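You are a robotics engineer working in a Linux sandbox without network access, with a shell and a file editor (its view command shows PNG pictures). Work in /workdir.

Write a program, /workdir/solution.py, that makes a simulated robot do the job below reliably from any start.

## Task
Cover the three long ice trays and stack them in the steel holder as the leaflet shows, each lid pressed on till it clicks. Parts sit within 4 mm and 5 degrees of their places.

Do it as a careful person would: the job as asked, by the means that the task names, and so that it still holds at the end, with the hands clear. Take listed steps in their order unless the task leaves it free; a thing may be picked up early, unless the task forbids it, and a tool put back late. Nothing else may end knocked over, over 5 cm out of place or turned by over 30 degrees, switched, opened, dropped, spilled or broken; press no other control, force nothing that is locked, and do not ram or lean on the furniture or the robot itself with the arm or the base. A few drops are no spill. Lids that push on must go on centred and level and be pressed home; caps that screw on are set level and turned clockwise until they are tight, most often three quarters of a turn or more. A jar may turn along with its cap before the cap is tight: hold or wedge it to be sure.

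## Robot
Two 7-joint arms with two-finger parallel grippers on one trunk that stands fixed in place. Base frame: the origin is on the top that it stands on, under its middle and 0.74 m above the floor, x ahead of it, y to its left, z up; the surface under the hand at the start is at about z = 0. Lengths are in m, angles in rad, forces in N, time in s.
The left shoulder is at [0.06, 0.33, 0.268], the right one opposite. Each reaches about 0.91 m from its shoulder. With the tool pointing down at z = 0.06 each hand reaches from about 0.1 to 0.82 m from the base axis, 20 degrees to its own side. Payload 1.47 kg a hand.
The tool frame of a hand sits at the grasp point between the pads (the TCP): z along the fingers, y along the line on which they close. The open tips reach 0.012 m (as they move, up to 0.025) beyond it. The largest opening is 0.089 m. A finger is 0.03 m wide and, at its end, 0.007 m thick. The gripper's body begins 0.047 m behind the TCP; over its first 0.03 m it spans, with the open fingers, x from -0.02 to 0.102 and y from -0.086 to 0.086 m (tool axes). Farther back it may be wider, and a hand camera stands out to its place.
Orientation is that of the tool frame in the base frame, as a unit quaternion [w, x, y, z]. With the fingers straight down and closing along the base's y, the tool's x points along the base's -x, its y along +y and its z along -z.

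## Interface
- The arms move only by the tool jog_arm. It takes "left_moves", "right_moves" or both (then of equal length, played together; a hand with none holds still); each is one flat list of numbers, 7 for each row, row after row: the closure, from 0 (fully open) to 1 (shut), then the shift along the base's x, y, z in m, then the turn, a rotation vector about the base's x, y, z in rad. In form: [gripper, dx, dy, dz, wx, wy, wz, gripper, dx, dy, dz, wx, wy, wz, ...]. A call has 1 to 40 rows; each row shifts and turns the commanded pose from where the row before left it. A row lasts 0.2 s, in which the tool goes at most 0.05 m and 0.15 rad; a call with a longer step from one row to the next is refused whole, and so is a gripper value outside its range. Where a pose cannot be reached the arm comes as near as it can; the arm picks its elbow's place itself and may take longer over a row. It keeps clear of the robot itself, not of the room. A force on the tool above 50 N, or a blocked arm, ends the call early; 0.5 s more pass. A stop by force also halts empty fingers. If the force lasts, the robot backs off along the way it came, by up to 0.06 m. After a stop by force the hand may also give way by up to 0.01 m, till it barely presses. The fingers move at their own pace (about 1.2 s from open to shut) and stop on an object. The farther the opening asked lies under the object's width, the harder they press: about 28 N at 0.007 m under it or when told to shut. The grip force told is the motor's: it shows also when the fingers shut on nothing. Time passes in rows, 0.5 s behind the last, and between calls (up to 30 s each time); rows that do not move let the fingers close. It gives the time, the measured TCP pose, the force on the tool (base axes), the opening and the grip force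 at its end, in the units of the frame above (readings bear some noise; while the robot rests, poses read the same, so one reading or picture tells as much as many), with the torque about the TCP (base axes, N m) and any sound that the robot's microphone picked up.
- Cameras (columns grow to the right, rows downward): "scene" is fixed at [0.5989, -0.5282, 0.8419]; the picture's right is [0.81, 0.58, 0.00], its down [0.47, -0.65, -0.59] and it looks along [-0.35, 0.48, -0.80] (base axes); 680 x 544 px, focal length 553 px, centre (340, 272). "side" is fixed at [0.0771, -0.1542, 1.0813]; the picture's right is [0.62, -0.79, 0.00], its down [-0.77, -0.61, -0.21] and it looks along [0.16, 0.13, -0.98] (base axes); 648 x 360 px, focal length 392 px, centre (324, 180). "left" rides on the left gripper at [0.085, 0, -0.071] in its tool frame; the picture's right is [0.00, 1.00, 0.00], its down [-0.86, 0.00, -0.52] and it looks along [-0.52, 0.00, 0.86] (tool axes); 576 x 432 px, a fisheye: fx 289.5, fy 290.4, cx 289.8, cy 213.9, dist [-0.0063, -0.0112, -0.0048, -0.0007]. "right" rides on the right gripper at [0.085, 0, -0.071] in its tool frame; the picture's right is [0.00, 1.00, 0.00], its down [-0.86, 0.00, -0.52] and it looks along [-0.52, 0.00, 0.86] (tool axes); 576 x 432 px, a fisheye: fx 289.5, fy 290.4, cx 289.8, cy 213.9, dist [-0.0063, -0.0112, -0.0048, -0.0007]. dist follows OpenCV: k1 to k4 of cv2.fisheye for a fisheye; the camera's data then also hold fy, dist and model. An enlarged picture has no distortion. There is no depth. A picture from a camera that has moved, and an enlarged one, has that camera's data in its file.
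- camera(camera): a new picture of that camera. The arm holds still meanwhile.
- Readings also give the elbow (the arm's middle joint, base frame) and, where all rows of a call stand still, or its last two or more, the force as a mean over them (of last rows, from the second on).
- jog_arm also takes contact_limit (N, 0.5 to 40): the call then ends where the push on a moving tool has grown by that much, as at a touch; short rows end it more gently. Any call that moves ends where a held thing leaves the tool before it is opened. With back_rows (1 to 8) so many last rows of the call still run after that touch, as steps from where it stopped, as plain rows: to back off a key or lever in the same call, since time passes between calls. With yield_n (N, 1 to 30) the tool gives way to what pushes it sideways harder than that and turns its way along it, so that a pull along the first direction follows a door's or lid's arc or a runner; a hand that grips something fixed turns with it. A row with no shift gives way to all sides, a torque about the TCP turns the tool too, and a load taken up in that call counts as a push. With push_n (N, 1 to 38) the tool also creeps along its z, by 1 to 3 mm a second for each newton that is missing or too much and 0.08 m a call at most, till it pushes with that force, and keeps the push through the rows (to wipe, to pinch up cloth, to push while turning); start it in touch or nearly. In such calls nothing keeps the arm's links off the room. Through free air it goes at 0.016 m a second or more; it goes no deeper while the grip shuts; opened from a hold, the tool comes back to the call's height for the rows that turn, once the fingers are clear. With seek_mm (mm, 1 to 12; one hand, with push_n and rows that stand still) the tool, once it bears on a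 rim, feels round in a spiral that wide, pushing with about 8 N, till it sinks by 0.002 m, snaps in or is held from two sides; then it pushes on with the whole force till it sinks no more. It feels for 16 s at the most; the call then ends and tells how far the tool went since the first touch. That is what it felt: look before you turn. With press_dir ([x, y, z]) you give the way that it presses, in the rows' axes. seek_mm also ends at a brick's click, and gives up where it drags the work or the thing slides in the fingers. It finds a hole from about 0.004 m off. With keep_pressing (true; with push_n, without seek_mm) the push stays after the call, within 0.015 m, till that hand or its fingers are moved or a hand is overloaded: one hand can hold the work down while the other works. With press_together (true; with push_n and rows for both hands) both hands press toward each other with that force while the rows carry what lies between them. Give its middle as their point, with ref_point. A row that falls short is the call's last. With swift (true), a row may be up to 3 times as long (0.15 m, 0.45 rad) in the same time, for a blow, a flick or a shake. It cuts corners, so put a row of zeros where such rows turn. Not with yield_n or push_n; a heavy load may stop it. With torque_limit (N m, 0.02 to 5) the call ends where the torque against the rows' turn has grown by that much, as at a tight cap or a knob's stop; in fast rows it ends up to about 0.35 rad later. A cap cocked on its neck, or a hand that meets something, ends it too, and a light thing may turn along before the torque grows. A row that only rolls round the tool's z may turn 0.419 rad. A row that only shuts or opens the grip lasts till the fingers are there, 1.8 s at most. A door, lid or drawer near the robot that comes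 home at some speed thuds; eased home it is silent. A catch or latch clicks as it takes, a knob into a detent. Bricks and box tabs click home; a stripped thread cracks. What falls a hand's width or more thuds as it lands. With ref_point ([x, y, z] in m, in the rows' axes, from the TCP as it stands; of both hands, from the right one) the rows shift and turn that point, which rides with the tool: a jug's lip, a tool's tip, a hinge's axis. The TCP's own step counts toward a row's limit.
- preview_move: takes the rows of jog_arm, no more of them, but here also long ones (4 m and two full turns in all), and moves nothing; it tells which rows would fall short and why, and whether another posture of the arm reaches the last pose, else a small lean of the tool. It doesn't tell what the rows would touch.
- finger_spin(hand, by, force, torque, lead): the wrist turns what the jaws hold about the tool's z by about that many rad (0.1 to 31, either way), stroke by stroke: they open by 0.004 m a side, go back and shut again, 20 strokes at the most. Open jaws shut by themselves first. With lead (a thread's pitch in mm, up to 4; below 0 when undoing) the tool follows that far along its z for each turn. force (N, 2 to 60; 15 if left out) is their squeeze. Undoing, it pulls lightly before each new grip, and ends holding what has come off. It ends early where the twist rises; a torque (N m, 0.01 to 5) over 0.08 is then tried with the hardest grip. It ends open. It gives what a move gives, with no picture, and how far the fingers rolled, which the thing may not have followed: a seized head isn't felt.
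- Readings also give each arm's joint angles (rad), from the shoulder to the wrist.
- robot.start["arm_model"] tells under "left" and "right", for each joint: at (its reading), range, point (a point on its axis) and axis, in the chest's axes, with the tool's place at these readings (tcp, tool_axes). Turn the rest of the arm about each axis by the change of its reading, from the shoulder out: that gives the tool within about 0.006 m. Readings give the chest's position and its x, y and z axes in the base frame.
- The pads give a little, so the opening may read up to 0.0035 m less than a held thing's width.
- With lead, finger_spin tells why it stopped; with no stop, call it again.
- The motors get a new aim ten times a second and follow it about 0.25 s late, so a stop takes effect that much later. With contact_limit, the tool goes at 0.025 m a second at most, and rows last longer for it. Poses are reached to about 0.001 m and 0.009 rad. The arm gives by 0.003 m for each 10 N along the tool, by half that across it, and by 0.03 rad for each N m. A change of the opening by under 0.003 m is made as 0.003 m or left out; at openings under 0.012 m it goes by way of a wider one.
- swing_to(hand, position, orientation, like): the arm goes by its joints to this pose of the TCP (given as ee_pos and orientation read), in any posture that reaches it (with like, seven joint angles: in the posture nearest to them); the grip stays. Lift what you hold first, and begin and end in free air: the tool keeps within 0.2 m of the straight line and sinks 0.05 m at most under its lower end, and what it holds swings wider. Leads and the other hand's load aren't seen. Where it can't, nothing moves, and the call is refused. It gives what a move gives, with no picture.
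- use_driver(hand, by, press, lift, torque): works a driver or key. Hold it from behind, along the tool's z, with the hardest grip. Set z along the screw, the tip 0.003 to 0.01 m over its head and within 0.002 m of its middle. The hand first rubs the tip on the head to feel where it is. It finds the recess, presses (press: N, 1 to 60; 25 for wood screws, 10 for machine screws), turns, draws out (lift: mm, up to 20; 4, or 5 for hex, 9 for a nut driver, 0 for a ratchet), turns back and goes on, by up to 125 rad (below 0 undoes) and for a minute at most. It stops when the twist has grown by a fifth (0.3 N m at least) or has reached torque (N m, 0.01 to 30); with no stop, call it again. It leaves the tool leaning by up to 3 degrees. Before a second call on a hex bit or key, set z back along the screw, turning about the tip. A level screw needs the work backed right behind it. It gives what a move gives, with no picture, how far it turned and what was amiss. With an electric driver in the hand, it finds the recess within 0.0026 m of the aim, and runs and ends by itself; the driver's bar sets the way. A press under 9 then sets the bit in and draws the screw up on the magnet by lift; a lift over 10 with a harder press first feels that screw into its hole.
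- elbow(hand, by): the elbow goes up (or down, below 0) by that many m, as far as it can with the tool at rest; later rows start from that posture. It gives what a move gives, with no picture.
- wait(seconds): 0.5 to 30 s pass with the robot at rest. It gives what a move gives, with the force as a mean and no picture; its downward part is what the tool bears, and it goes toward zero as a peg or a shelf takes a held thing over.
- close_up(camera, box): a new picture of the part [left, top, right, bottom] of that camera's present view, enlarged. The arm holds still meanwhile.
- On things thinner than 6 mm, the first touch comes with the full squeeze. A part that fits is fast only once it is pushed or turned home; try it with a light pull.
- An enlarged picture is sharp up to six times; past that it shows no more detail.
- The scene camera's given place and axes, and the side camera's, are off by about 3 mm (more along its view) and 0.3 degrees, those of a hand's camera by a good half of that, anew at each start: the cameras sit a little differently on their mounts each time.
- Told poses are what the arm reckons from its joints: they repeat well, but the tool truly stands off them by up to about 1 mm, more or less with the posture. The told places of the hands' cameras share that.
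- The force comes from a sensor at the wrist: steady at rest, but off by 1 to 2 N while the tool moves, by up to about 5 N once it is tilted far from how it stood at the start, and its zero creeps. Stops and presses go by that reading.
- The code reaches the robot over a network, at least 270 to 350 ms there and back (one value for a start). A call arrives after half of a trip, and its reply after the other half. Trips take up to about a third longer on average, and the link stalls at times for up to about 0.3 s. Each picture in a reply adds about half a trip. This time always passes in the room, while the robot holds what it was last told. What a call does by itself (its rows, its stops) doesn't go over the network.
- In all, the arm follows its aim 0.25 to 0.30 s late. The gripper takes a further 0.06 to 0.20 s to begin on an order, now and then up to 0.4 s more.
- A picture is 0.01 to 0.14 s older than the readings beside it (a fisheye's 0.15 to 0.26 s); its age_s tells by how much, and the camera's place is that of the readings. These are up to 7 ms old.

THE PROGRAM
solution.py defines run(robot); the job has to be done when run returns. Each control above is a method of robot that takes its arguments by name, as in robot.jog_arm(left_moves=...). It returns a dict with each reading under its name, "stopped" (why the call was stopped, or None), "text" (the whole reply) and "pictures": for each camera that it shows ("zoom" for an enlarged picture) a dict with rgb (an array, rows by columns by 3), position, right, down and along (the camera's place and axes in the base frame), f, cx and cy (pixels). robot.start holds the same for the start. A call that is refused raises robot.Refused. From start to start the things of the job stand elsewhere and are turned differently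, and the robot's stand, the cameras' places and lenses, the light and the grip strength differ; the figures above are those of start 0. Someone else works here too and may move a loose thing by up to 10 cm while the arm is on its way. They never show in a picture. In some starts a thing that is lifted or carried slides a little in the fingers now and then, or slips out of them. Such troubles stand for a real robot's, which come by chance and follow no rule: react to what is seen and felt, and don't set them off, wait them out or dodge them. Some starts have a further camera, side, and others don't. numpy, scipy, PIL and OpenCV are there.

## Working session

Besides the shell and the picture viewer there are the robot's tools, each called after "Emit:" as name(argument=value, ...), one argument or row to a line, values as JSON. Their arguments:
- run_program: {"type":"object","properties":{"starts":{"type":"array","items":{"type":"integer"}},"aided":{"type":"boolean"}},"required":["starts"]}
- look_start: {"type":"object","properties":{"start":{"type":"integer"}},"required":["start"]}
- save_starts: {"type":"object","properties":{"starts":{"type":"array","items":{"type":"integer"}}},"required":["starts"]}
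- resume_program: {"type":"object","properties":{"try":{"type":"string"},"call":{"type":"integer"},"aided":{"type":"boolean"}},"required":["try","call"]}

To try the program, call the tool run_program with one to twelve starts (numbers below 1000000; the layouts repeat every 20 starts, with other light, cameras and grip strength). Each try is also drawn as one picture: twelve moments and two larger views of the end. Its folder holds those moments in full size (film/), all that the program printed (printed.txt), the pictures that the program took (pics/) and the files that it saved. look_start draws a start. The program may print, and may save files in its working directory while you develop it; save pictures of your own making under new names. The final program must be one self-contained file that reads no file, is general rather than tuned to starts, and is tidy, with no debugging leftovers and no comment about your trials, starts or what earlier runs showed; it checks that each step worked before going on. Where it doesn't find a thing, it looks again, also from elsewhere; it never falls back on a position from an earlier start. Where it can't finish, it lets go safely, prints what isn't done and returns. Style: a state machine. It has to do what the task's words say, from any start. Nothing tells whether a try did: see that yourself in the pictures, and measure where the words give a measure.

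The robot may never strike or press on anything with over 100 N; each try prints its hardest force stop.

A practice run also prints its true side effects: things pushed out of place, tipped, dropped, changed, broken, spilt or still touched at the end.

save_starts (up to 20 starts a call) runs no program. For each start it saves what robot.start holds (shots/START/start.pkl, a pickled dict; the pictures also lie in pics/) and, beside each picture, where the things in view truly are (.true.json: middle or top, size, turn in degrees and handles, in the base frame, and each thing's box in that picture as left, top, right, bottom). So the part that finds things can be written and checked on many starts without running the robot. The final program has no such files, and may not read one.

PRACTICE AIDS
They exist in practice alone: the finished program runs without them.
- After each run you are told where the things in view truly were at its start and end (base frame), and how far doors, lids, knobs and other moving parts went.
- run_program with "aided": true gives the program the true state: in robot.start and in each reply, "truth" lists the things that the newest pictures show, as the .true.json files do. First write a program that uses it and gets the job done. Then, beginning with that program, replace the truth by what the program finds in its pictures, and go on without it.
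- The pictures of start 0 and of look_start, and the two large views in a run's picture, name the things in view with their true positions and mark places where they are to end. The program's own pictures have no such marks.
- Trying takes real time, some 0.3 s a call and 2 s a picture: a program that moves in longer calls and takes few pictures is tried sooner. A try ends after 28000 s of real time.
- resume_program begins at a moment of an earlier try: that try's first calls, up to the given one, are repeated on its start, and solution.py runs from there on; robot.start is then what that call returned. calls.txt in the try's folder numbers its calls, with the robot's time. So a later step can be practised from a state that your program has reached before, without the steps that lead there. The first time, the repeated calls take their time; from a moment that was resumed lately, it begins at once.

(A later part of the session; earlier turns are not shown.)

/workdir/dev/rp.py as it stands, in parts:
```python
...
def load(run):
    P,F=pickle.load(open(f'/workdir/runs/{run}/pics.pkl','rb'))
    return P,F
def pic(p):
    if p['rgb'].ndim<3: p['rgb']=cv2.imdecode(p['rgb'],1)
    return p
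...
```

```bash
cd /workdir && sed -n 1,330p src/f_job.py
```

```text
# ------------------------------------------------------------------ the job

LEAFLET_ORDER = ("black tray", "lid", "red tray", "lid", "teal tray", "lid")
SEAT_HEIGHTS = (0.028, 0.0465, 0.0705, 0.089, 0.113, 0.1315)
VIEWPOINTS = (((0.3, 0.42, 0.36, 0.4), (0.48, 0.34, 0.35, 0.4), (0.46, 0.06, 0.34, 0.1), (0.22, 0.08, 0.34, 0.1)),
              ((0.28, 0.3, 0.38, 0.2), (0.44, 0.44, 0.36, 0.3), (0.42, 0.14, 0.36, 0.1), (0.3, 0.02, 0.34, 0.0)))
MOST_SETBACKS = 14


class State(Enum):
    PREPARE = auto()
    SURVEY = auto()
    PLAN = auto()
    SIGHT_HOLDER = auto()
    APPROACH = auto()
    PICK = auto()
    HAND_OVER = auto()
    CARRY = auto()
    INSERT = auto()
    SET_DOWN = auto()
    CHECK_TRAY = auto()
    CENTRE_TRAY = auto()
    PRESS_LID = auto()
    ADVANCE = auto()
    RETAKE = auto()
    SEARCH_HOLDER = auto()
    SET_ASIDE = auto()
    RECOVER = auto()
    GIVE_UP = auto()
    END = auto()


def surroundings(thing, margin):
    """Corners of the space round a thing, to aim a picture at."""
    corners = np.concatenate([box.corners() for box in thing.shape.boxes])
    extra = (margin, margin, 0)
    return apply(thing.pose, Box.between(corners.min(0) - extra, corners.max(0) + extra).corners())


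class Job:
    """Each state is the method of the same name, and gives the state that follows."""

    def __init__(self, robot):
        self.robot = robot
        self.arms = [Arm(robot, "left"), Arm(robot, "right")]
        self.holder, self.boards, self.loose = None, [], []
        self.stack = []          # the finished parts, posed in the holder's frame
        self.grasp = None
        self.hold = None         # the tool's pose in the frame of the part that it holds
        self.lie = Lie.UPRIGHT   # how that part lies in its frame
        self.goal = None         # the tool's pose with that part on its seat
        self.astray = False      # whether the wanted part may have got into the holder unfinished
        self.failed_grasps = []
        self.surveys = self.setbacks = self.repeats = self.retakes = 0

    def run(self):
        state = State.PREPARE
        while state is not State.END:
            try:
                state = getattr(self, state.name.lower())()
            except (Trouble, self.robot.Refused) as trouble:
                print(f"{state.name.lower()}: {trouble}")
                self.setbacks += 1
                self.repeats += 1
                state = State.RECOVER if self.setbacks < MOST_SETBACKS else State.GIVE_UP

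    # what is known

    @property
    def undone(self):
        return LEAFLET_ORDER[len(self.stack):]

    @property
    def wanted(self):
        return self.undone[0]

    @property
    def kind(self):
        return KINDS[self.wanted.split()[-1], self.lie]

    @property
    def other_arm(self):
        return self.arms[self.arm is self.arms[0]]

    @property
    def seat(self):
        """Where the wanted part belongs: a lid right on its tray, a tray near the holder's middle."""
        x, y, *_, yaw = move_between(shift(), self.stack[-1].pose) if self.stack else np.zeros(6)
        share = 1 if self.wanted == "lid" else 0.5
        return at_height(self.holder.pose @ flat(share * x, share * y, 0, share * yaw), SEAT_HEIGHTS[len(self.stack)])

    def candidates(self):
        return [part for part in self.loose if part.name == self.wanted]

    def stacked(self):
        return [Thing(part.shape, self.holder.pose @ part.pose) for part in self.stack]

    def things(self):
        return [self.holder, *self.boards, *self.loose, *self.stacked()]

    def filled_holder(self, count):
        """The holder's shape with so many parts in it."""
        parts = [Box(shift(z=z), (LID if name == "lid" else TRAY).half + (0, 0.003, 0))
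                 for name, z in zip(LEAFLET_ORDER[:count], SEAT_HEIGHTS)]
        return Shape(HOLDER.edges, HOLDER.boxes + parts, HOLDER.likelihood)

    def doubted(self, seen, least_score):
        """Whether a fit is too weak to act on; less is asked of one that new surveys keep leading to."""
        return seen.score < least_score - 0.05 * np.clip(self.repeats - 1, 0, 3)

    # measuring

    def scan(self, arm, viewpoints):
        """Views of this arm's side of the table; the slanting ones show the clear lids."""
        self.arm, views = arm, []
        for viewpoint in viewpoints:
            target = arm.viewpoint(*viewpoint)
            if not arm.can_follow([target]):
                continue
            arm.move(target)
            for x, y in itertools.product((0.21, 0.45), (0.13, 0.43)):
                tile = Box(shift(x, arm.side * y, 0.02), np.array([0.14, 0.16, 0]))
                if unit(apply(inverse(target @ CAMERA @ LENS), tile.pose[:3, 3]))[2] > 0.6:
                    views.append(arm.look(tile.corners()))
        arm.park()
        return views

    def look_at_load(self):
        """The held part as it should lie in the fingers, and a view of it."""
        part = Thing(self.kind.shape(self.arm.gap), self.arm.pose @ inverse(self.hold))
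        return part, self.arm.look(surroundings(part, 0.015))

    def measure_hold(self):
        part, view = self.look_at_load()
        fingertips = self.arm.pose @ shift(z=0.018)
        seen = fit_held(part.shape, part.pose, view, fingertips)
        if self.kind is KINDS["tray", Lie.UPTURNED]:
            upright = fit_held(tray_shape(self.arm.gap), part.pose, view, fingertips)
            if upright.score > 0.6:
                seen, self.lie = upright, Lie.UPRIGHT
        if self.doubted(seen, 0.65):
            raise Trouble(f"the {self.wanted} does not show in the hand as it should")
        self.hold = inverse(seen.pose) @ self.arm.pose

    def measure_holder(self, arm, count):
        """Look down into the holder with an empty hand; gives the view."""
        view = arm.look(surroundings(self.holder, 0.005))
        near, far = (fit(self.filled_holder(count), self.holder.pose, [view], LEVEL * share, reach)
                     for share, reach in ((0.25, 0.003), (0.5, 0.007)))
        seen = far if far.score > near.score + 0.08 else near
        if self.doubted(seen, 0.4):
            raise Trouble("the holder is not where it was")
        self.holder.pose = at_height(seen.pose, 0)
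        return view

    def measure_tray(self, index, view):
        """The pose, in the holder's frame, of the tray that should be on this seat."""
        seat = self.holder.pose @ shift(z=SEAT_HEIGHTS[index])
        seen = fit(TRAY, seat, [view], np.array([0.003, 0.003, 0.001, 0.02, 0.02, 0.02]), 0.008, self.holder.boxes())
        if self.doubted(seen, 0.6):
            raise Trouble(f"the {LEAFLET_ORDER[index]} is not in the holder as it should be")
        return inverse(self.holder.pose) @ seen.pose

    def measure_seat(self, grasp):
        """Measure the seat with the hand that will put the part in, standing as it will then."""
        grasp.arm.move(at_height(grasp.put, TRAVEL_HEIGHT))
        view = self.measure_holder(grasp.arm, len(self.stack))
        if self.wanted == "lid":
            self.stack[-1].pose = self.measure_tray(len(self.stack) - 1, view)

    # handling

    def choose_grasp(self, parts):
        self.lie, things = parts[0].lie, [self.holder, *self.boards, *self.loose]
        grasp = plan_grasp(self.arms, parts, self.kind, things, self.holder, self.seat, self.failed_grasps)
        if grasp is None:
            raise Trouble(f"there is no way to take the {self.wanted}")
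        grasp.arm.grip(grasp.opening)
        self.adopt(grasp)

    def adopt(self, grasp):
        self.grasp, self.arm, self.hold, self.goal = grasp, grasp.arm, grasp.hold, grasp.put

    def take(self, tool):
        """Grip the wanted part; the opening tells for sure how a fallen tray lies."""
        self.arm.close_round(tool, self.kind.squeeze)
        if self.wanted != "lid" and self.lie is not Lie.UPRIGHT:
            self.lie = Lie.ON_SIDE if self.arm.gap < 0.042 else Lie.UPTURNED
        if not self.arm.holds(self.kind):
            raise Trouble(f"the fingers missed the {self.wanted}")
        self.arm.load, self.astray = self.kind, True

    def feel_lid(self, gap, height):
        """How far above this height over the seat the fingertips, so far apart, meet the lid."""
        hold = shift(z=height + tip_reach(gap)) @ FINGERS_DOWN
        tool = min((self.seat @ flip @ hold for flip in (shift(), HALF_TURN)),
                   key=lambda each: np.linalg.norm(move_between(self.arm.pose, each)))
        self.arm.move(at_height(self.arm.pose, max(self.arm.pose[2, 3], tool[2, 3] + 0.03)), step=0.01)
        self.arm.grip(gap)
        self.arm.move(at_height(tool, self.arm.pose[2, 3]), within=0.001)
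        if not self.arm.touch(shift(z=0.014) @ tool, 3):
            self.arm.touch(shift(z=-0.005) @ tool, 3, step=0.0015)
        return self.arm.pose[2, 3] - tool[2, 3]

    def count_retake(self):
        self.retakes += 1
        if self.retakes % 4 == 0:
            raise Trouble(f"the {self.wanted} does not go onto its seat")

    def report_bare_tray(self):
        self.astray = False
        raise Trouble("there is no lid on the tray")

    def let_go(self):
        self.arm.grip(self.kind.width + OPENINGS[1])

    def lay_down(self):
        """Lower the held part on a slant, so that it comes to lie flat even if its longer end hangs."""
        self.arm.rise(step=0.01)
        tool = free_spot(self.arm, (self.hold, self.grasp.hold), self.kind, self.things(), self.boards)
        if tool is None:
            tool = self.grasp.part.pose @ self.grasp.hold
        overhang = np.clip(3 * inverse(self.grasp.hold)[0, 3], -0.05, 0.05)
        self.arm.move(at_height(tool @ shift(x=overhang), TRAVEL_HEIGHT))
        self.arm.touch(shift(z=0.015) @ tool, 4)
        self.arm.touch(shift(z=-0.001) @ tool, 4, step=0.0015, tries=1)
        self.let_go()
        self.astray = False

    def onward(self):
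        """The state that deals with the part just taken."""
        if self.lie is not Lie.UPRIGHT:
            return State.HAND_OVER
        return State.SET_ASIDE if self.goal is None else State.CARRY

    # states

    def prepare(self):
        for arm in self.arms:
            arm.park()
        for arm in self.arms:
            for viewpoint in VIEWPOINTS[1]:
                if arm.calibrate():
                    break
                arm.move(arm.viewpoint(*viewpoint))
            arm.park()
        return State.SURVEY

    def survey(self):
        viewpoints = VIEWPOINTS[self.surveys % 2]
        self.surveys += 1
        views = [view for arm in self.arms for view in self.scan(arm, viewpoints)]
        found = find_holder(views, self.filled_holder(len(self.stack)))
        if not found or found[0].score < 0.4:
            raise Trouble("the holder is not to be seen")
        self.holder = Thing(HOLDER, at_height(found[0].pose, 0))
        solid = boxes_of([self.holder, *self.stacked()])
        self.loose = best_apart(find_trays(views, 0.026, solid), len(self.undone) // 2, solid)
        if self.wanted != "lid" and not self.candidates():
            taken = boxes_of([Thing(self.filled_holder(len(LEAFLET_ORDER)), self.holder.pose), *self.loose])
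            fallen = find_fallen_trays(views, taken)
            self.loose += best_apart([tray for tray in fallen if tray.name == self.wanted], 1, taken)
        solid += boxes_of(self.loose)
        self.loose += best_apart(find_lids(views, 0.018, solid), self.undone.count("lid"), solid)
        self.boards = [board for board in find_boards(views, solid) if board.score > 0.5]
        unsure = self.wanted == "lid" or not self.candidates()
        return State.SEARCH_HOLDER if unsure and self.astray else State.PLAN

    def plan(self):
        if not self.candidates():
            raise Trouble(f"no {self.wanted} is to be seen")
        self.choose_grasp(self.candidates())
        return State.APPROACH if self.goal is None else State.SIGHT_HOLDER

    def sight_holder(self):
        self.measure_seat(self.grasp)
        return State.APPROACH

    def approach(self):
        part = self.grasp.part
        ready = part.pose @ self.hold @ STAND_OFF
        self.arm.move(at_height(ready, max(TRAVEL_HEIGHT, ready[2, 3])))
        if self.arm.touch(ready, 6):
            raise Trouble("something is in the hand's way")
        view = self.arm.look(surroundings(part, 0.025))
        seen = fit(self.kind.shape(), part.pose, [view], np.array([0.004, 0.004, 0.0003, 0.005, 0.005, 0.02]), 0.01,
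                   self.holder.boxes())
        if self.doubted(seen, 0.7 if self.kind is TRAYS else 0.43):
            raise Trouble(f"the {self.wanted} is not where it was")
        part.pose = seen.pose
        return State.PICK

    def pick(self):
        tool = self.grasp.part.pose @ self.hold
        self.failed_grasps.append(tool)
        self.arm.move(tool @ shift(z=-0.05), within=0.001)
        self.take(tool)
        self.loose.remove(self.grasp.part)
        self.arm.rise()
        self.failed_grasps.pop()
        return self.onward()

    def hand_over(self):
        """Turn a fallen part by passing it to the other hand; a tray from its side may need it twice."""
        giver, taker = self.arm, self.other_arm
        giver.park()
        self.measure_hold()
        if self.lie is Lie.UPRIGHT:
            return self.onward()
        kind = LIDS if self.wanted == "lid" else TRAYS
        plan = plan_hand_over(giver, taker, self.hold, self.lie, kind, self.holder, self.seat)
        if plan is None:
            raise Trouble(f"there is no way to turn the {self.wanted} over")
        offer, grasp = plan
        taker.grip(grasp.opening)
        self.measure_seat(grasp)
        taker.park()
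        giver.move(offer)
        taker.move(grasp.part.pose @ grasp.hold @ STAND_OFF)
        taker.close_round(grasp.part.pose @ grasp.hold, 0.92 * kind.squeeze)
        if not taker.holds(kind):
            raise Trouble(f"the other hand missed the {self.wanted}")
        taker.load, self.lie = kind, Lie.UPTURNED if self.lie is Lie.ON_SIDE else Lie.UPRIGHT
        self.adopt(replace(grasp, part=self.grasp.part))
        giver.withdraw()
        taker.park()
        return self.onward()
```

```bash
cd /workdir && sed -n 330,800p src/f_job.py
```

```text
        return self.onward()

    def carry(self):
        """Bring the part over the holder, and see on the way that the holder still stands there."""
        over = at_height(self.goal, TRAVEL_HEIGHT)
        beside = min((over @ shift(y=y) for y in (0.08, -0.08)),
                     key=lambda each: (not self.arm.can_follow([each]), distance(each, self.arm.pose)))
        self.arm.move(beside)
        view = self.arm.look(surroundings(self.holder, 0.005))
        view.in_the_way += placed(beside @ inverse(self.hold), self.kind.shape(self.arm.gap + 0.004).boxes)
        if self.doubted(fit(self.filled_holder(len(self.stack)), self.holder.pose, [view], LEVEL / 4, 0.004), 0.32):
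            raise Trouble("the holder is not where it was")
        self.measure_hold()
        goal = way_to_put(self.arm, self.seat, self.hold, self.kind, self.holder.boxes())
        if goal is None or not self.arm.can_follow([at_height(goal, TRAVEL_HEIGHT), goal]):
            raise Trouble(f"the {self.wanted} has shifted too far in the fingers")
        self.goal = goal
        height = max(TRAVEL_HEIGHT, goal[2, 3] - self.seat[2, 3] + self.kind.shape().half[2] + 0.15)
        self.arm.move(at_height(shift(*(beside - over)[:3, 3]) @ goal, height))
        self.arm.move(at_height(goal, height), within=0.0005)
        return State.INSERT

    def insert(self):
        part, view = self.look_at_load()
        if self.retakes < 2 and Probes(part.shape, part.pose, [view], 0.003).score() < 0.5:
            self.count_retake()
            return State.CARRY
        self.arm.heard_click = False
        for force in (5, 9):
            self.arm.touch(shift(z=0.016) @ self.goal, force, tries=4)
            if self.arm.pose[2, 3] - self.goal[2, 3] < 0.02:
                return State.SET_DOWN
        raise Trouble(f"the {self.wanted} did not go down into the holder")

    def set_down(self):
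        self.arm.move(at_height(self.goal, max(self.arm.pose[2, 3], self.goal[2, 3] + 0.006)), within=0.0004)
        if not self.arm.touch(shift(z=-0.008) @ self.goal, 4, step=0.0015, tries=5):
            raise Trouble(f"the {self.wanted} came to rest on nothing")
        self.let_go()
        return State.PRESS_LID if self.wanted == "lid" else State.CHECK_TRAY

    def check_tray(self):
        level = len(self.stack)
        self.arm.rise()
        pose = self.measure_tray(level, self.measure_holder(self.arm, level + 1))
        x, y, z, *turns = np.abs(move_between(shift(z=SEAT_HEIGHTS[level]), pose))
        miss = max(np.hypot(x, y), z, 0.08 * max(turns))
        if miss < (0.0015 if self.retakes < 2 else 0.003):
            self.stack.append(Thing(TRAY, pose))
            return State.ADVANCE
        stands = self.holder.pose @ flat(*pose[:2, 3], SEAT_HEIGHTS[level], yaw_of(pose))
        self.hold = inverse(stands) @ self.goal
        return State.CENTRE_TRAY

    def centre_tray(self):
        """Take the tray again as it was let go, to shift it by what it is off."""
        self.count_retake()
        self.take(self.goal)
        self.goal = self.seat @ self.hold
        return State.SET_DOWN

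    def press_lid(self):
        """Feel for the lid's middle and press till it clicks; a rim that stands high shows an upturned lid."""
        rim = self.feel_lid(0.044, 0.0065) if self.setbacks or self.retakes else 0.0
        height = self.feel_lid(0.02, 0.004)
        if height < -0.002:
            self.report_bare_tray()
        lie = Lie.UPTURNED if rim - height > 0.003 else Lie.UPRIGHT
        if lie is Lie.UPRIGHT and height < 0.004 and self.arm.press_till_click():
            self.stack.append(Thing(LID, inverse(self.holder.pose) @ self.seat))
            return State.ADVANCE
        self.arm.park()
        self.choose_grasp([Thing(LID, shift(z=max(rim, height)) @ self.seat, lie=lie)])
        return State.RETAKE

    def retake(self):
        """Lift a part that is not home out of the holder, to put it in anew."""
        self.count_retake()
        tool = self.grasp.part.pose @ self.hold
        self.arm.move(at_height(tool, TRAVEL_HEIGHT))
        self.take(tool)
        if self.wanted == "lid" and abs(self.arm.gap - TRAYS.held_gap) < 0.003:
            self.let_go()
            self.report_bare_tray()
        self.arm.rise(step=0.01)
        return self.onward()

    def advance(self):
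        self.astray, self.failed_grasps, self.repeats, self.retakes = False, [], 0, 0
        self.arm.park()
        if self.undone:
            return State.PLAN
        print("All three trays are covered and stacked.")
        return State.END

    def search_holder(self):
        """A part that is nowhere on the table may lie in the holder."""
        if self.wanted != "lid":
            self.choose_grasp([Thing(TRAY, shift(z=0.003) @ self.seat, lie=Lie.UPTURNED)])
            return State.RETAKE
        self.choose_grasp([Thing(LID, self.seat)])
        self.arm.move(at_height(self.seat @ self.hold, TRAVEL_HEIGHT))
        self.measure_holder(self.arm, len(self.stack) + 1)
        self.arm.heard_click = False
        return State.PRESS_LID

    def set_aside(self):
        """Lay the held part down, to take it anew in a better way."""
        self.lay_down()
        return State.RECOVER

    def recover(self):
        self.other_arm.withdraw()
        if self.arm.load:
            if self.arm.holds(self.arm.load):
                return State.SET_ASIDE
            self.astray = distance(at_height(self.arm.pose, 0), self.holder.pose) < 0.2
        self.arm.withdraw()
        return State.SURVEY if self.undone else State.ADVANCE

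    def give_up(self):
        steps = [self.lay_down] if self.arm.load and self.arm.holds(self.arm.load) else []
        for step in (self.other_arm.withdraw, *steps, self.arm.withdraw):
            try:
                step()
            except (Trouble, self.robot.Refused) as trouble:
                print(f"give_up: {trouble}")
        print("Not done:", ", ".join(self.undone))
        return State.END


def run(robot):
    Job(robot).run()
```

```bash
cd /workdir && cat dev/hook.py dev/inject.py dev/sum.sh dev/lg.sh dev/ed.py; cat dev/sv.py; ls runs | tail -20; ls runs/028_start42 | head -30; nproc
```

```text
# ---- dev logging
import pickle,sys,traceback,time as _time
np.set_printoptions(suppress=True,linewidth=200,precision=1)
class Dev: truth=[]; pics=[]; state=''; t=0; job=None; calls=0; known={}
def _tp(t): return flat(*t['centre'],np.radians(t['yaw']))
def _err(P,name):
    c=[t for t in Dev.truth if name in t['name']]
    if not c: return ''
    t=min(c,key=lambda t:distance(_tp(t),P)); T=_tp(t)
    if T[:3,0]@P[:3,0]<0: T=T@HALF_TURN
    return np.array([*apply(inverse(T),P[:3,3])*1000,np.degrees(wrap(np.arctan2(P[1,0],P[0,0])-yaw_of(T),np.pi)),np.degrees(tilt_of(P)),t['tilt']])
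class Spy:
    def __init__(s,r): s.r=r; s.start=r.start; s.Refused=r.Refused
    def __getattr__(s,n):
        def f(**k):
            r=getattr(s.r,n)(**k); Dev.calls+=1; Dev.t=r.get('time_s',Dev.t)
            if r.get('truth'): Dev.truth=r['truth']
            if n=='close_up':
                a=[a for a in Dev.job.arms if a.name==k['camera']][0]; p=dict(r['pictures']['zoom'])
                p['rgb']=cv2.imencode('.jpg',p['rgb'],[1,95])[1]
                p.update(truth=r.get('truth',[]),tool=a.pose,gap=a.gap,hand=a.name,mount=a.mount,state=Dev.state,level=len(Dev.job.stack),call=Dev.calls,survey=Dev.job.surveys-1); Dev.pics.append(p)
            if n=='preview_move' and 'every row is in reach' not in r['text']: print('     preview',len(list(k.values())[0])//7,r['text'][:260].replace('\n',' '))
            if n=='swing_to': print('     SWING',k['hand'],r['stopped'])
            if n=='jog_arm' and 'short' in r['text']: print('     short',[l[:150] for l in r['text'].split('\n') if 'short' in l],Dev.job.arm.joints)
            if n=='jog_arm':
                h='left' if 'left_moves' in k else 'right'
                if r['stopped'] or r.get('heard') or 'push_n' in k:
                    g=Dev.job.goal; o='' if g is None or Dev.state not in('insert','set_down','press_lid') else ((r[h+'_ee_pos']-g[:3,3])@turn(z=yaw_of(g))[:3,:3])*1000
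                    print('     jog',{a:b for a,b in k.items() if 'moves' not in a},(r['stopped'] or '')[11:62],'| heard',r.get('heard'),'z %.4f'%r[h+'_ee_pos'][2],o,'F',np.array(r[h+'_ft_force']),r[h+'_finger_gap'],r[h+'_grasp_force'])
            return r
        return f
_fit=fit
def fit(shape,guess,views,spread,reach,boxes=()):
    r=_fit(shape,guess,views,spread,reach,boxes); who=sys._getframe(1).f_code.co_name
    if Dev.state not in('survey',) and not who.startswith(('<','find')):
        n={dark_line:'milky',dark_step:'ice tray',colour_step:'holder'}[shape.likelihood]
        print('     fit',who,'%.2f'%r.score,'moved',move_between(guess,r.pose)*[1e3,1e3,1e3,57.3,57.3,57.3],'ERR',_err(r.pose@shift(z=.065*(n=='holder')),n) if shape is not FINGERS else '')
        if shape is not FINGERS: Dev.fits.append(dict(who=who,name=n,edges=shape.edges,own=_bx(shape.boxes),width=shape.half[1]*2,guess=guess,views=[(v.index,v.pose,_bx(v.in_the_way)) for v in views],spread=spread,reach=reach,boxes=_bx(boxes),truth=Dev.truth,level=len(Dev.job.stack)))
    return r
_bx=lambda B:[(b.pose,b.half) for b in B]
Dev.fits=[]; _vi=View.__init__
def _vinit(s,*a): _vi(s,*a); s.index=len(Dev.pics)-1
View.__init__=_vinit
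def _wrap(n):
    f=getattr(Job,n)
    def g(s):
        Dev.state=n; print(f'[{Dev.t:.0f}s call {Dev.calls}] {n} {len(s.stack)}')
        try: return f(s)
        finally:
            if n=='survey':
                Dev.truth=list({(t['name'],tuple(t['centre'])):t for p in Dev.pics if p['state']==n and p['survey']==Dev.pics[-1]['survey'] for t in p['truth']}.values())
                for t in [s.holder,*s.loose,*s.boards]:
                    if t: print('     ',t.name+(' '+t.lie.name)*(t.lie.value>0),'%.2f'%t.score,t.pose[:3,3]*1000,_err(t.pose@shift(z=.065*(t is s.holder)),'holder' if t is s.holder else 'milky' if t.name=='lid' else t.name[:3]+'' if t.name else 'board'))
                if s.surveys>1: print('      TRUTH',[(t['name'][5:10],t['centre'],t['yaw'],t['tilt']) for t in Dev.truth if 'long' in t['name'] or 'holder' in t['name']])
            if n=='plan' and s.grasp: h=s.grasp.hold; print('     grasp',s.arm.name,'off',apply(h,[0,0,.024])*1000*-np.sign(h[0,0]),'lean %.2f'%np.arcsin(h[2,0]),'open %.3f'%s.grasp.opening,s.grasp.put is not None,s.lie.name,'strain %.2f'%s.arm.strain(s.grasp.part.pose@h))
    setattr(Job,n,g)
for _s in State:
    if hasattr(Job,_s.name.lower()): _wrap(_s.name.lower())
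def run(robot):
    Dev.job=Job(Spy(robot)); t0=_time.process_time()
    try: Dev.job.run()
    except Exception: traceback.print_exc(file=sys.stdout)
    finally:
        try:
            T=Dev.job.robot.camera(camera='scene').get('truth') or []
            H=[_tp(t) for t in T if 'holder' in t['name']]
            print('FINAL',[(*(apply(inverse(H[0]),t['centre'])[:2]*1000).round(1).tolist(),round(t['centre'][2]*1000),round(np.degrees(wrap(np.radians(t['yaw'])-yaw_of(H[0]),np.pi))),t['tilt']) for t in sorted(T,key=lambda t:t['centre'][2]) if 'long' in t['name']])
        except Exception: pass
        pickle.dump((Dev.pics,Dev.fits),open('pics.pkl','wb')); print('RESULT',len(Dev.job.stack),'setbacks',Dev.job.setbacks,'cpu',round(_time.process_time()-t0)); print(' '*3000)
MOST_SETBACKS=6
_park=Arm.park
def _park2(s):
    d=distance(s.pose,s.viewpoint(0.3, 0.42, 0.36, 0.4)); _park(s)
    if d>.01: print('     parked',s.name,s.joints)
Arm.park=_park2


# ---- dev: drop parts on the way, to practise the recovery
_spy=Spy.__getattr__
class Inj: rng=None; left=4; rows=None
def _ga(s,n):
    f=_spy(s,n)
    if n!='jog_arm': return f
    def g(**k):
        j=Dev.job; a=j.arm
        if Inj.rng is None: Inj.rng=np.random.default_rng(int(s.start['pictures']['left']['rgb'].sum())+SEED)
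        if not a.load or Dev.state not in('pick','carry','insert'): Inj.rows=None; return f(**k)
        if Inj.rows is None: Inj.rows=Inj.rng.integers(*SPAN) if Inj.left and Inj.rng.random()<CHANCE else 999
        key=a.name+'_moves'; R=np.array(k[key]).reshape(-1,7)
        if Inj.rows<len(R):
            R[Inj.rows:,0]=1-0.062/0.089; k[key]=R.ravel().tolist(); Inj.left-=1; Inj.rows=999
            r=f(**k); r2=s.wait(seconds=1.0); T=s.camera(camera='scene').get('truth') or []
            print('inject:',j.wanted,Dev.state,[(t['centre'],t['tilt']) for t in T if 'long' in t['name'] and j.wanted[:3] in t['name']])
            return {**r,**{q:v for q,v in r2.items() if q.startswith(a.name)}}
        Inj.rows-=len(R); return f(**k)
    return g
Spy.__getattr__=_ga
MOST_SETBACKS=8; SEED=0; CHANCE=0.45; SPAN=(5,30)
#!/bin/sh
for d in /workdir/runs/$1_start*; do echo "== $(basename $d) $(grep RESULT $d/printed.txt)"; grep -n -E "^[a-z_]+: |Traceback|Error|passed its|set_aside|centre_tray|hand_over|retake|SWING|heard pop|Not done" $d/printed.txt | grep -v "slipped out.*$3XX" | sed -E 's/\[[0-9]+s call //; s/the part slipped out of the fingers/SLIP/' | cut -c1-130 | head -${2:-8} | tr '\n' '|'; echo; done
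#!/bin/sh
# lg.sh run from to
sed -n "${2:-1},${3:-9999}p" /workdir/runs/$1/printed.txt | grep -v -E "^ +(0\.[0-9]+ \[|TRUTH|fit calibrate)|^ *$" | sed -E 's/ERR $//; s/row [0-9]+ \((left|right) hand\): the force on the tool changed ?b?y? ?/T/; s/ +/ /g; s/\| heard None//' | awk '/fit_held/{if($3>b){b=$3;l=$0}; c++; next} {if(c) print l, "x" c; c=0; b=-1; print}' | cut -c1-${4:-200}
def sub(f,a,b):
    f='/workdir/src/'+f; s=open(f).read(); assert s.count(a)==1,(f,a,s.count(a)); open(f,'w').write(s.replace(a,b))
def between(f,a,b,new):
    f='/workdir/src/'+f; s=open(f).read(); i=s.index(a); j=s.index(b,i) if b else len(s); open(f,'w').write(s[:i]+new+s[j:])
import sys; sys.path.insert(0,'/workdir/dev')
from rp import *
from multiprocessing import Pool
cv2.setNumThreads(1)
def nr(ts,P): return min(ts,key=lambda t:distance(tpose(t),P))
def show(F,ts): return ['%.2f/%d'%(f.score,np.linalg.norm(err(f.pose,nr(ts,f.pose))[:2])) for f in F]
def survey_views(run,k=0):
    if run[:3] in('009','010'): return views(run,'survey')
    P,F=load(run); S=[p for p in P if p['state']=='survey' and p['survey']==k]
    return [pview(p) for p in S],{'truth':list({(t['name'],tuple(t['centre'])):t for p in S for t in p['truth']}.values())}
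def one(run):
    V,T=survey_views(run); t0=time.time()
    A=((0.04,-0.64),(0.64,0.64))
    H=find_holder(V,HOLDER); hb=boxes_of(H)
    TR=best_apart(find_trays(V,0.026,hb),4,hb)
    L=best_apart(find_lids(V,0.018,hb+boxes_of(TR[:3])),5,hb+boxes_of(TR[:3]))
    return ' '.join([run,*show(H,things(T,'holder')),'T',*show(TR,things(T,'ice tray')),'L',*show(L,things(T,'milky')),'z',*['%.1f'%err(f.pose,nr(things(T,'milky'),f.pose))[2] for f in L[:3]],'tilt',*['%.1f'%err(f.pose,nr(things(T,'milky'),f.pose))[4] for f in L[:3]],str(round(time.time()-t0))])
if __name__=='__main__':
    runs=[d.split('/')[-1] for a in sys.argv[1:] for d in sorted(glob.glob(f'/workdir/runs/{a}*'))]
    with Pool(3) as p:
        for r in p.imap(one,runs): print(r)
021_start55
021_start56
021_start57
022_start49
023_start49
023_start55
024_start55
025_start48
025_start51
025_start55
026_start49
027_start51
028_start40
028_start41
028_start42
028_start43
028_start44
028_start45
028_start46
028_start47
calls.txt
film
film.png
pics
pics.pkl
printed.txt
solution.py
2
```

```bash
cd /workdir && cat dev/rp.py dev/ds.py dev/flip.py dev/t2.py; dev/sum.sh 028
```

```text
import pickle,glob,sys,functools,time
sys.path.insert(0,'/workdir'); sys.path.insert(0,'/workdir/dev')
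from ds import *
@functools.lru_cache(8)
def load(run):
    P,F=pickle.load(open(f'/workdir/runs/{run}/pics.pkl','rb'))
    return P,F
def pic(p):
    if p['rgb'].ndim<3: p['rgb']=cv2.imdecode(p['rgb'],1)
    return p
def pview(p): return mkview(pic(p),p['mount'])
def bx(B): return [Box(*b) for b in B]
def fviews(run,f):
    P,_=load(run); out=[]
    for i,pose,way in f['views']:
        v=View(pic(P[i]),np.eye(4),bx(way)); v.pose=pose; v.p=P[i]; out.append(v)
    return out
def near(truth,name,P): return min((t for t in truth if name in t['name']),key=lambda t:np.linalg.norm(np.array(t['centre'])-P[:3,3]))
def perr(P,t):
    T=tpose(t)
    if T[:3,0]@P[:3,0]<0: T=T@HALF_TURN
    return np.array([*apply(inverse(T),P[:3,3])*1000,np.degrees(wrap(np.arctan2(P[1,0],P[0,0])-yaw_of(T),np.pi)),*np.degrees(rotation_vector(turn(z=-yaw_of(P))@P)[:2]),t['tilt']])
import pickle,glob,sys,functools,time
sys.path.insert(0,'/workdir')
from mont import mont
@functools.lru_cache(4)
def data(d): return pickle.load(open(glob.glob(f'/workdir/runs/{d}/data.pkl')[-1],'rb'))
for f in ('a_geometry','b_shapes','c_vision'): exec(open(f'/workdir/src/{f}.py').read())
np.set_printoptions(suppress=True,linewidth=200,precision=2)
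def tpose(t): return flat(*t['centre'],np.radians(t['yaw']))
def things(p,n): return [t for t in p['truth'] if n in t['name']]
def mkview(p,mount=None): return View(p,np.eye(4) if mount is None else p['tool']@mount@inverse(p['tool']),[Box(b.pose,b.half+0.001) for b in placed(p['tool'],hand_boxes(p['gap'])[:-1])])
def draw(v,ths,boxes=(),k=1):
    im=cv2.resize(v.rgb[...,::-1],None,fx=k,fy=k,interpolation=cv2.INTER_CUBIC).copy()
    for t in ths:
        P=Probes(t.shape,t.pose,[v],0.003,boxes)
        if not len(P.sides): continue
        s=P.support(np.zeros(len(P.sides)),0.001)
        for u,q in zip(v.project(P.points),s): cv2.circle(im,tuple((((u+0.5)*k-0.5)*16).astype(int)),24,(0,255,0) if q>0.4 else (255,0,255),-1,cv2.LINE_AA,4)
        cv2.putText(im,f'{t.score:.2f}',tuple((v.project(t.pose[:3,3])*k).astype(int)),0,0.5,(0,255,255),1)
    return im
def err(P,t):
    T=tpose(t); d=apply(inverse(T),P[:3,3])*1000
    return np.array([*d,np.degrees(wrap(np.arctan2(P[1,0],P[0,0])-yaw_of(T),np.pi)),np.degrees(tilt_of(P))-t['tilt']])
def mount_from(x):
    C=shift(.085,0,-.071); return C@moved(x)@inverse(C)
def mounts(D):
    out={}
    for h in ('left','right'):
        p=D[f'fingers_{h}0'] if f'fingers_{h}0' in D else D[f'survey_{h}0']; cam=p['tool']@CAMERA
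        f=fit(FINGERS,cam,[View(p,np.eye(4),[])],np.array([.002]*3+[.003]*3),0.008)
        out[h]=CAMERA@inverse(f.pose)@p['tool']
    return out
def views(run,prefix):
    D=data(run); M=mounts(D); P=[p for n,p in D.items() if n.startswith(prefix)]
    T={'truth':list({(t['name'],round(t['centre'][0],2)):t for p in P for t in p['truth']}.values())}
    return [mkview(p,M[p['hand']]) for p in P],T


# ---- dev: turn parts over and lay them down, to practise righting them
class Fl: todo={0:"side",2:"side",4:"side",5:"over"}
_pick=Job.pick
def _p2(s):
    r=_pick(s); lie=Fl.todo.pop(len(s.stack),None)
    if lie is None: return r
    print('flip:',s.wanted,lie)
    if lie=='side':
        a=s.arm; a.park(); m=Job.measure_hold; Job.measure_hold=lambda s:None; s.lie=Lie.ON_SIDE; h=Arm.holds
        Arm.holds=lambda s,k:.03<s.gap<.05
        try: s.hand_over()
        finally: Job.measure_hold=m; Arm.holds=h
        s.lie=Lie.ON_SIDE; s.arm.load=s.kind
        raise Trouble('dev')
    m=Job.measure_hold; Job.measure_hold=lambda s:None; s.lie=Lie.UPTURNED
    try: s.hand_over()
    finally: Job.measure_hold=m
    if lie=='in': s.repeats+=1; return State.CARRY
    raise Trouble('dev')
Job.pick=_p2
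_fl=Job.feel_lid
def _f2(s,g,h): r=_fl(s,g,h); print('     felt',g,'%.1f'%(r*1000)); return r
Job.feel_lid=_f2
MOST_SETBACKS=7
import sys; sys.path.insert(0,'/workdir/dev')
from sv import *
def one(a):
    run,k=a; V,T=survey_views(run,k); A=((0.04,-0.64),(0.64,0.64)); t0=time.time()
    H=find_holder(V,HOLDER); hb=boxes_of(H)
    TR=best_apart(find_trays(V,0.026,hb),3,hb); taken=hb+boxes_of(TR)
    F=best_apart(find_fallen_trays(V,taken),4,taken)
    return run,len(TR),[(f.name,f.lie.name,'%.2f'%f.score,(f.pose[:3,3]*1000).round(),np.degrees([yaw_of(f.pose),tilt_of(f.pose)]).round()) for f in F],round(time.time()-t0)
if __name__=='__main__':
    with Pool(2) as p:
        for r in p.imap(one,[(a.split(':')[0],int(a.split(':')[1])) for a in sys.argv[1:]]): print(*r)
== 028_start40 RESULT 6 setbacks 7 cpu 216
71:170] centre_tray 2|108:inject: teal tray pick [([0.173, 0.316, 0.02], 180)]|109:pick: SLIP|126:approach: the teal tray is not where it was|144:approach: the teal tray is not where it was|161:approach: the teal tray is not where it was|179:approach: the teal tray is not where it was|197:553] hand_over 4|
== 028_start41 RESULT 6 setbacks 2 cpu 86
104:inject: teal tray pick [([0.233, 0.388, 0.032], 90)]|105:pick: SLIP|123:291] hand_over 4|147:hand_over: the teal tray does not show in the hand as it should|149:295] set_aside 4|167:372] hand_over 4|173:394] hand_over 4|
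== 028_start42 RESULT 5 setbacks 8 cpu 183
28:inject: black tray carry [([0.283, 0.113, 0.032], 99)]|29:carry: SLIP|51:145] hand_over 0|56:hand_over: SLIP|78:225] hand_over 0|84:247] hand_over 0|115:carry: SLIP|131:329] retake 0|
== 028_start43 RESULT 3 setbacks 8 cpu 181
26:inject: black tray carry [([0.266, 0.176, 0.025], 165)]|27:carry: SLIP|49:139] hand_over 0|95:hand_over: the black tray does not show in the hand as it should|97:143] set_aside 0|120:219] hand_over 0|151:carry: the black tray has shifted too far in the fingers|153:247] set_aside 0|
== 028_start44 RESULT 6 setbacks 4 cpu 131
43:pick: SLIP|133:inject: teal tray insert [([0.31, -0.028, 0.113], 0)]|134:insert: SLIP|153:385] hand_over 4|155:hand_over: SLIP|173:452] hand_over 4|179:474] hand_over 4|224:hand_over: the teal tray does not show in the hand as it should|
== 028_start45 RESULT 6 setbacks 7 cpu 127
44:inject: lid carry [([0.217, -0.254, 0.017], 7), ([0.351, -0.255, 0.022], 0), ([0.446, -0.145, 0.017], 6)]|45:carry: SLIP|64:press_lid: there is no lid on the tray|109:inject: red tray pick [([0.431, 0.357, 0.028], 0)]|110:pick: SLIP|189:inject: lid carry [([0.187, -0.071, 0.007], 180), ([0.279, 0.052, 0.047], 0), ([0.279, 0.052, 0.089], 0)]|190:carry: SLIP|206:press_lid: there is no lid on the tray|
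== 028_start46 RESULT 5 setbacks 8 cpu 123
29:insert: SLIP|153:inject: lid carry [([0.376, 0.047, 0.047], 0), ([0.376, 0.046, 0.089], 0), ([0.353, -0.09, 0.013], 176)]|154:carry: SLIP|168:press_lid: there is no lid on the tray|197:inject: lid carry [([0.376, 0.047, 0.047], 0), ([0.376, 0.046, 0.089], 0), ([0.378, 0.059, 0.138], 177)]|198:carry: SLIP|215:587] retake 5|217:retake: SLIP|
== 028_start47 RESULT 4 setbacks 8 cpu 154
46:insert: SLIP|80:inject: red tray carry [([0.32, 0.086, 0.071], 0)]|81:carry: SLIP|95:272] retake 2|96:276] hand_over 2|142:hand_over: the red tray does not show in the hand as it should|144:280] set_aside 2|172:inject: red tray insert [([0.439, 0.323, 0.071], 0)]|
```

```bash
cd /workdir && grep -n "def search_holder" -A14 src_v4/f_job.py; dev/lg.sh 028_start47 80 260 170 | grep -v "^ *\(parked\|lid\|teal\|red\|black\)" | head -120
```

```text
369:    def search_holder(self):
370-        """A part that is nowhere on the table may lie in the holder."""
371-        self.choose_grasp([Thing(self.kind.shape(), shift(z=0.003) @ self.seat)])
372-        self.arm.move(at_height(self.goal, TRAVEL_HEIGHT))
373-        if self.kind is TRAYS:
374-            return State.CHECK_TRAY
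375-        self.measure_holder(len(self.stack) + 1)
376-        self.arm.heard_click = False
377-        return State.PRESS_LID
378-
379-    def set_aside(self):
380-        """Lay the held part down, to take it anew in a better way."""
381-        self.lay_down()
382-        return State.RECOVER
383-
inject: red tray carry [([0.32, 0.086, 0.071], 0)]
carry: the part slipped out of the fingers
[328s call 214] recover 2
[338s call 218] survey 2
[385s call 270] search_holder 2
[417s call 272] retake 2
[432s call 276] hand_over 2
 fit fit_held 0.62 moved [ 2.3 -0.5 8.7 0.3 2.9 0.3] ERR [38.4 5.1 60.1 4.1 2.9 69. ] x44
hand_over: the red tray does not show in the hand as it should
[436s call 279] recover 2
[438s call 280] set_aside 2
 jog {'contact_limit': 4} T z 0.1352 F [ 0.3 -0.3 -3.1] 0.0467 27.9
 jog {'contact_limit': 4} T z 0.1330 F [ 0.9 -0.3 -3.3] 0.0467 27.4
 jog {'contact_limit': 4} T z 0.1324 F [ 0.4 -0.1 -3.1] 0.0467 27.3
[452s call 286] recover 2
[461s call 291] survey 2
[505s call 339] plan 2
 grasp left off [-14.1 0. 10. ] lean 0.20 open 0.069 True UPRIGHT strain 0.00
[521s call 341] sight_holder 2
[524s call 343] approach 2
 fit approach 0.91 moved [-0.8 -0.7 0.3 0. 0.1 -0.1] ERR [-0.4 -1.2 -0.6 -0.5 0.1 0. ]
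[532s call 346] pick 2
[541s call 350] carry 2
 fit carry 0.40 moved [ 0.1 -0.5 0. 0. -0. 0.1] ERR [-0.6 -0.4 0. 0.5 0. 0. ]
 fit fit_held 0.95 moved [ 0.4 -0.2 -0.1 0.2 0. 0. ] ERR [ 0.2 0.3 0.5 -0.5 0. 0. ] x1
[551s call 359] insert 2
 jog {'contact_limit': 5} | heard thud z 0.1000 [-0. 0. 15.9] F [ 0.6 -0.6 -1. ] 0.0616 0.0
inject: red tray insert [([0.439, 0.323, 0.071], 0)]
insert: the part slipped out of the fingers
[558s call 363] recover 2
[567s call 368] survey 2
[612s call 420] search_holder 2
[644s call 422] retake 2
[659s call 426] hand_over 2
 fit fit_held 0.93 moved [-0.7 0.4 -3.2 -0.3 0.6 0. ] ERR [ 0.8 -0. 0.4 0.2 23.6 23. ] x2
[662s call 429] carry 2
 fit carry 0.65 moved [-0.6 -0.1 -0. -0. 0. -0.1] ERR [-1.1 -0.2 -0. 0.3 0. 0. ]
 fit fit_held 0.89 moved [-0.6 0.4 -0.3 -0.3 -0.2 0.1] ERR [ 0.1 -0.3 0.2 -0.1 0.6 0. ] x1
[672s call 440] insert 2
[678s call 442] set_down 2
 jog {'contact_limit': 4} T z 0.0863 [-0.3 0.1 -0. ] F [ 0.5 -1.2 -3.3] 0.046 26.2
 jog {'contact_limit': 4} T z 0.0871 [-0.4 -0.2 0.8] F [ 1. -0.9 -3. ] 0.046 26.1
[689s call 449] check_tray 2
 fit measure_tray 0.82 moved [-0.4 -0.1 -0.2 0. -0.1 0. ] ERR [-1.3 -0.1 -0.7 0.5 0.1 0. ]
[691s call 451] advance 3
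[694s call 453] plan 3
 preview 14 right hand would fall short: row 12, 13, 14 (row 12: the arm is stretched; short by 0.048 m and 0.017 rad; no clear posture reaches the last pose from here)
 preview 14 right hand would fall short: row 12, 13, 14 (row 12: the arm is stretched; short by 0.031 m and 0.017 rad; no clear posture reaches the last pose from here; i
 preview 14 right hand would fall short: row 12, 13, 14 (row 12: the arm is stretched; short by 0.011 m and 0.0 rad; no clear posture reaches the last pose from here; it 
 preview 14 right hand would fall short: row 12, 13, 14 (row 12: the arm is stretched; short by 0.085 m and 0.017 rad; no clear posture reaches the last pose from here)
 preview 14 right hand would fall short: row 12, 13, 14 (row 12: the arm is stretched; short by 0.048 m and 0.017 rad; no clear posture reaches the last pose from here)
 preview 14 right hand would fall short: row 13, 14 (row 13: the arm is stretched; short by 0.115 m and 0.017 rad; no clear posture reaches the last pose from here; it do
 preview 14 right hand would fall short: row 12, 13, 14 (row 12: the arm is stretched; short by 0.031 m and 0.017 rad; no clear posture reaches the last pose from here; i
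 preview 14 right hand would fall short: row 13, 14 (row 13: the arm is stretched; short by 0.085 m and 0.035 rad; no clear posture reaches the last pose from here; it do
 preview 14 right hand would fall short: row 12, 13, 14 (row 12: the arm is stretched; short by 0.011 m and 0.0 rad; no clear posture reaches the last pose from here; it 
 preview 13 right hand would fall short: row 12, 13 (row 12: the arm is stretched; short by 0.064 m and 0.017 rad; no clear posture reaches the last pose from here; it do
 preview 14 right hand would fall short: row 12, 13, 14 (row 12: the arm is stretched; short by 0.087 m and 0.017 rad; no clear posture reaches the last pose from here)
 preview 14 right hand would fall short: row 12, 13, 14 (row 12: the arm is stretched; short by 0.048 m and 0.017 rad; no clear posture reaches the last pose from here)
 preview 14 right hand would fall short: row 13, 14 (row 13: the arm is stretched; short by 0.115 m and 0.017 rad; no clear posture reaches the last pose from here; it do
 preview 14 right hand would fall short: row 12, 13, 14 (row 12: the arm is stretched; short by 0.119 m and 0.035 rad; no clear posture reaches the last pose from here)
 preview 14 right hand would fall short: row 12, 13, 14 (row 12: the arm is stretched; short by 0.03 m and 0.017 rad; no clear posture reaches the last pose from here; it
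 preview 14 right hand would fall short: row 11, 12, 13, 14 (row 11: the arm is stretched; short by 0.018 m and 0.0 rad; no clear posture reaches the last pose from here)
 preview 14 right hand would fall short: row 11, 12, 13, 14 (row 11: the arm is stretched; short by 0.037 m and 0.0 rad; no clear posture reaches the last pose from here)
 grasp right off [14. 0. -4.5] lean 0.35 open 0.074 True UPRIGHT strain 0.46
[704s call 472] sight_holder 3
 fit measure_tray 0.81 moved [ 0.2 -0. -0.1 0. -0.1 0. ] ERR [-0.4 -0.1 -0.6 0.5 0.1 0. ]
[712s call 474] approach 3
 fit approach 0.71 moved [-1.2 -1. -0. 0. 0. 0.2] ERR [ 0.3 0.4 0.9 -0.4 11.6 12. ]
[724s call 477] pick 3
[734s call 481] carry 3
 preview 6 right hand would fall short: row 6 (row 6: the arm is stretched; short by 0.029 m and 0.122 rad; no clear posture reaches the last pose from here; it does with
carry: the part slipped out of the fingers
[740s call 484] recover 3
[754s call 489] survey 3
[800s call 537] search_holder 3
[818s call 541] press_lid 3
 jog {'contact_limit': 3} T z 0.1155 [ 0.1 0.3 13.5] F [ 0.6 -0.7 -0.6] 0.0196 0.1
 jog {'contact_limit': 3} T z 0.1156 [ 0.2 0.1 13.6] F [ 0.6 -0.7 -0.2] 0.0196 0.3
press_lid: there is no lid on the tray
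[841s call 552] recover 3
[849s call 557] survey 3
[896s call 609] plan 3
 grasp left off [ -0. 0. -11.] lean -0.00 open 0.074 True UPRIGHT strain 0.00
```

```bash
cd /workdir && dev/lg.sh 028_start46 195 300 190 | grep -v "^ *\(parked\|teal\|red\|black\)" | head -70; grep TRUTH runs/028_start46/printed.txt | tail -3 | cut -c1-500
```

```text
 fit fit_held 0.81 moved [-0.3 -0.3 -1.3 0. -8.7 -0. ] ERR [ 0.6 0.3 1.3 0.3 2.9 175. ] x2
inject: lid carry [([0.376, 0.047, 0.047], 0), ([0.376, 0.046, 0.089], 0), ([0.378, 0.059, 0.138], 177)]
carry: the part slipped out of the fingers
[763s call 510] recover 5
[772s call 514] survey 5
[813s call 566] search_holder 5
[834s call 570] press_lid 5
 jog {'contact_limit': 3} T z 0.1595 [ 0.5 1.7 15. ] F [0.1 0.1 0.9] 0.044 0.1
 jog {'contact_limit': 3} T z 0.1595 [ 0.2 1.5 15. ] F [ 0.1 -0.2 0.6] 0.044 0.0
 jog {'contact_limit': 3} T z 0.1714 [ 0.8 1.1 26.9] F [0.4 0.4 1.1] 0.02 0.2
 jog {'contact_limit': 3} T z 0.1712 [ 0.5 1.5 26.7] F [ 0.4 -0.4 0.7] 0.02 0.1
[864s call 587] retake 5
 jog {'contact_limit': 4} T z 0.1581 F [ 0. -0.3 1. ] 0.074 0.0
retake: the part slipped out of the fingers
[876s call 592] recover 5
[885s call 597] survey 5
[929s call 645] search_holder 5
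[946s call 649] press_lid 5
 jog {'contact_limit': 3} T z 0.1590 [ 4. 0.3 14.5] F [0.2 0.6 1.4] 0.044 0.1
 jog {'contact_limit': 3} T z 0.1592 [ 4.1 0.4 14.7] F [0. 0.2 1.5] 0.044 0.0
 jog {'contact_limit': 3} T z 0.1715 [ 4.3 1.4 27. ] F [ 1. -0.8 2.1] 0.02 0.9
 jog {'contact_limit': 3} T z 0.1712 [ 4.8 1.3 26.7] F [ 0.4 -0.7 1.6] 0.02 0.3
[979s call 669] retake 5
retake: the part slipped out of the fingers
[990s call 673] recover 5
[1000s call 678] survey 5
[1044s call 730] search_holder 5
[1065s call 734] press_lid 5
 jog {'contact_limit': 3} T z 0.1590 [ 4.5 2. 14.5] F [0.1 0.1 1.3] 0.044 0.8
 jog {'contact_limit': 3} T z 0.1590 [ 4.2 1.9 14.5] F [ 0.3 -0.2 1. ] 0.044 0.0
 jog {'contact_limit': 3} T z 0.1716 [ 3.5 1.6 27.1] F [ 0.4 -0.4 1.7] 0.02 0.3
 jog {'contact_limit': 3} T z 0.1716 [ 3.7 1.5 27.1] F [ 0.9 -0.5 1.6] 0.02 0.4
[1094s call 751] retake 5
retake: the part slipped out of the fingers
[1104s call 755] recover 5
[1113s call 760] survey 5
[1155s call 808] search_holder 5
[1172s call 812] press_lid 5
 jog {'contact_limit': 3} T z 0.1593 [ 0.5 0.5 14.8] F [0.4 0.1 1.5] 0.044 0.4
 jog {'contact_limit': 3} T z 0.1591 [ 0.3 0.6 14.6] F [0.3 0.4 1.2] 0.044 0.2
 jog {'contact_limit': 3} T z 0.1716 [ 1.2 1. 27.1] F [ 1. -0.5 1.9] 0.02 0.2
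 jog {'contact_limit': 3} T z 0.1712 [ 1.4 1.4 26.7] F [ 0.2 -0.2 1.7] 0.02 0.3
[1202s call 829] retake 5
retake: the lid does not go onto its seat
[1202s call 829] give_up 5
Not done: lid
FINAL [(0.0, 0.0, 28, 0, 0), (0.0, 0.0, 47, 0, 0), (0.2, -1.0, 71, 0, 0), (0.2, -1.0, 89, 0, 0), (-0.6, -2.2, 113, 0, 0), (-0.5, 12.2, 138, -8, 175)]
RESULT 5 setbacks 8 cpu 123
      TRUTH [(' free', [0.376, 0.046, 0.065], -12.0, 0), ('black', [0.376, 0.047, 0.028], 168.0, 0), ('red i', [0.376, 0.046, 0.071], 168.0, 0), ('teal ', [0.375, 0.045, 0.113], -12.0, 0), ('milky', [0.376, 0.047, 0.047], 168.0, 0), ('milky', [0.376, 0.046, 0.089], -12.0, 0), ('milky', [0.378, 0.059, 0.138], -19.0, 175)]
      TRUTH [(' free', [0.376, 0.046, 0.065], -12.0, 0), ('black', [0.376, 0.046, 0.028], 168.0, 0), ('red i', [0.376, 0.045, 0.071], 168.0, 0), ('teal ', [0.375, 0.045, 0.113], -12.0, 0), ('milky', [0.376, 0.046, 0.047], 168.0, 0), ('milky', [0.376, 0.045, 0.089], -12.0, 0), ('milky', [0.378, 0.058, 0.138], -20.0, 175)]
      TRUTH [(' free', [0.376, 0.046, 0.065], -12.0, 0), ('black', [0.376, 0.046, 0.028], 168.0, 0), ('red i', [0.376, 0.045, 0.071], 168.0, 0), ('teal ', [0.375, 0.044, 0.113], -12.0, 0), ('milky', [0.376, 0.046, 0.047], 168.0, 0), ('milky', [0.376, 0.045, 0.089], -12.0, 0), ('milky', [0.378, 0.057, 0.138], -20.0, 175)]
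```

```bash
cd /workdir/dev && cat > t3.py <<'E'
from sv import *
import sys
ims=[]
for run in ('028_start46','028_start43','028_start45'):
    P,F=load(run)
    S=[p for p in P if p['state']=='search_holder']
    print(run,[(p['call'],p['level'],[(t['centre'],t['yaw'],t['tilt']) for t in p['truth'] if 'milky' in t['name'] and t['centre'][2]>0.03+0.02*p['level']]) for p in S])
    for p in S[:3]: ims.append(cv2.resize(pic(p)['rgb'][...,::-1],(520,400)))
while len(ims)%3: ims.append(ims[0]*0)
cv2.imwrite('/workdir/pics/inholder.png',np.vstack([np.hstack(ims[i:i+3]) for i in range(0,len(ims),3)]))
E
python3 t3.py
```

```text
028_start46 [(421, 5, []), (570, 5, [([0.378, 0.059, 0.138], -17.0, 177)]), (649, 5, [([0.378, 0.059, 0.138], -19.0, 175)]), (734, 5, [([0.378, 0.058, 0.138], -20.0, 175)]), (812, 5, [([0.378, 0.057, 0.138], -20.0, 175)])]
028_start43 [(600, 3, [([0.321, 0.045, 0.117], 143.0, 13)]), (680, 3, [])]
028_start45 [(164, 1, []), (540, 5, []), (692, 5, [([0.283, 0.053, 0.138], 111.0, 177)])]
```

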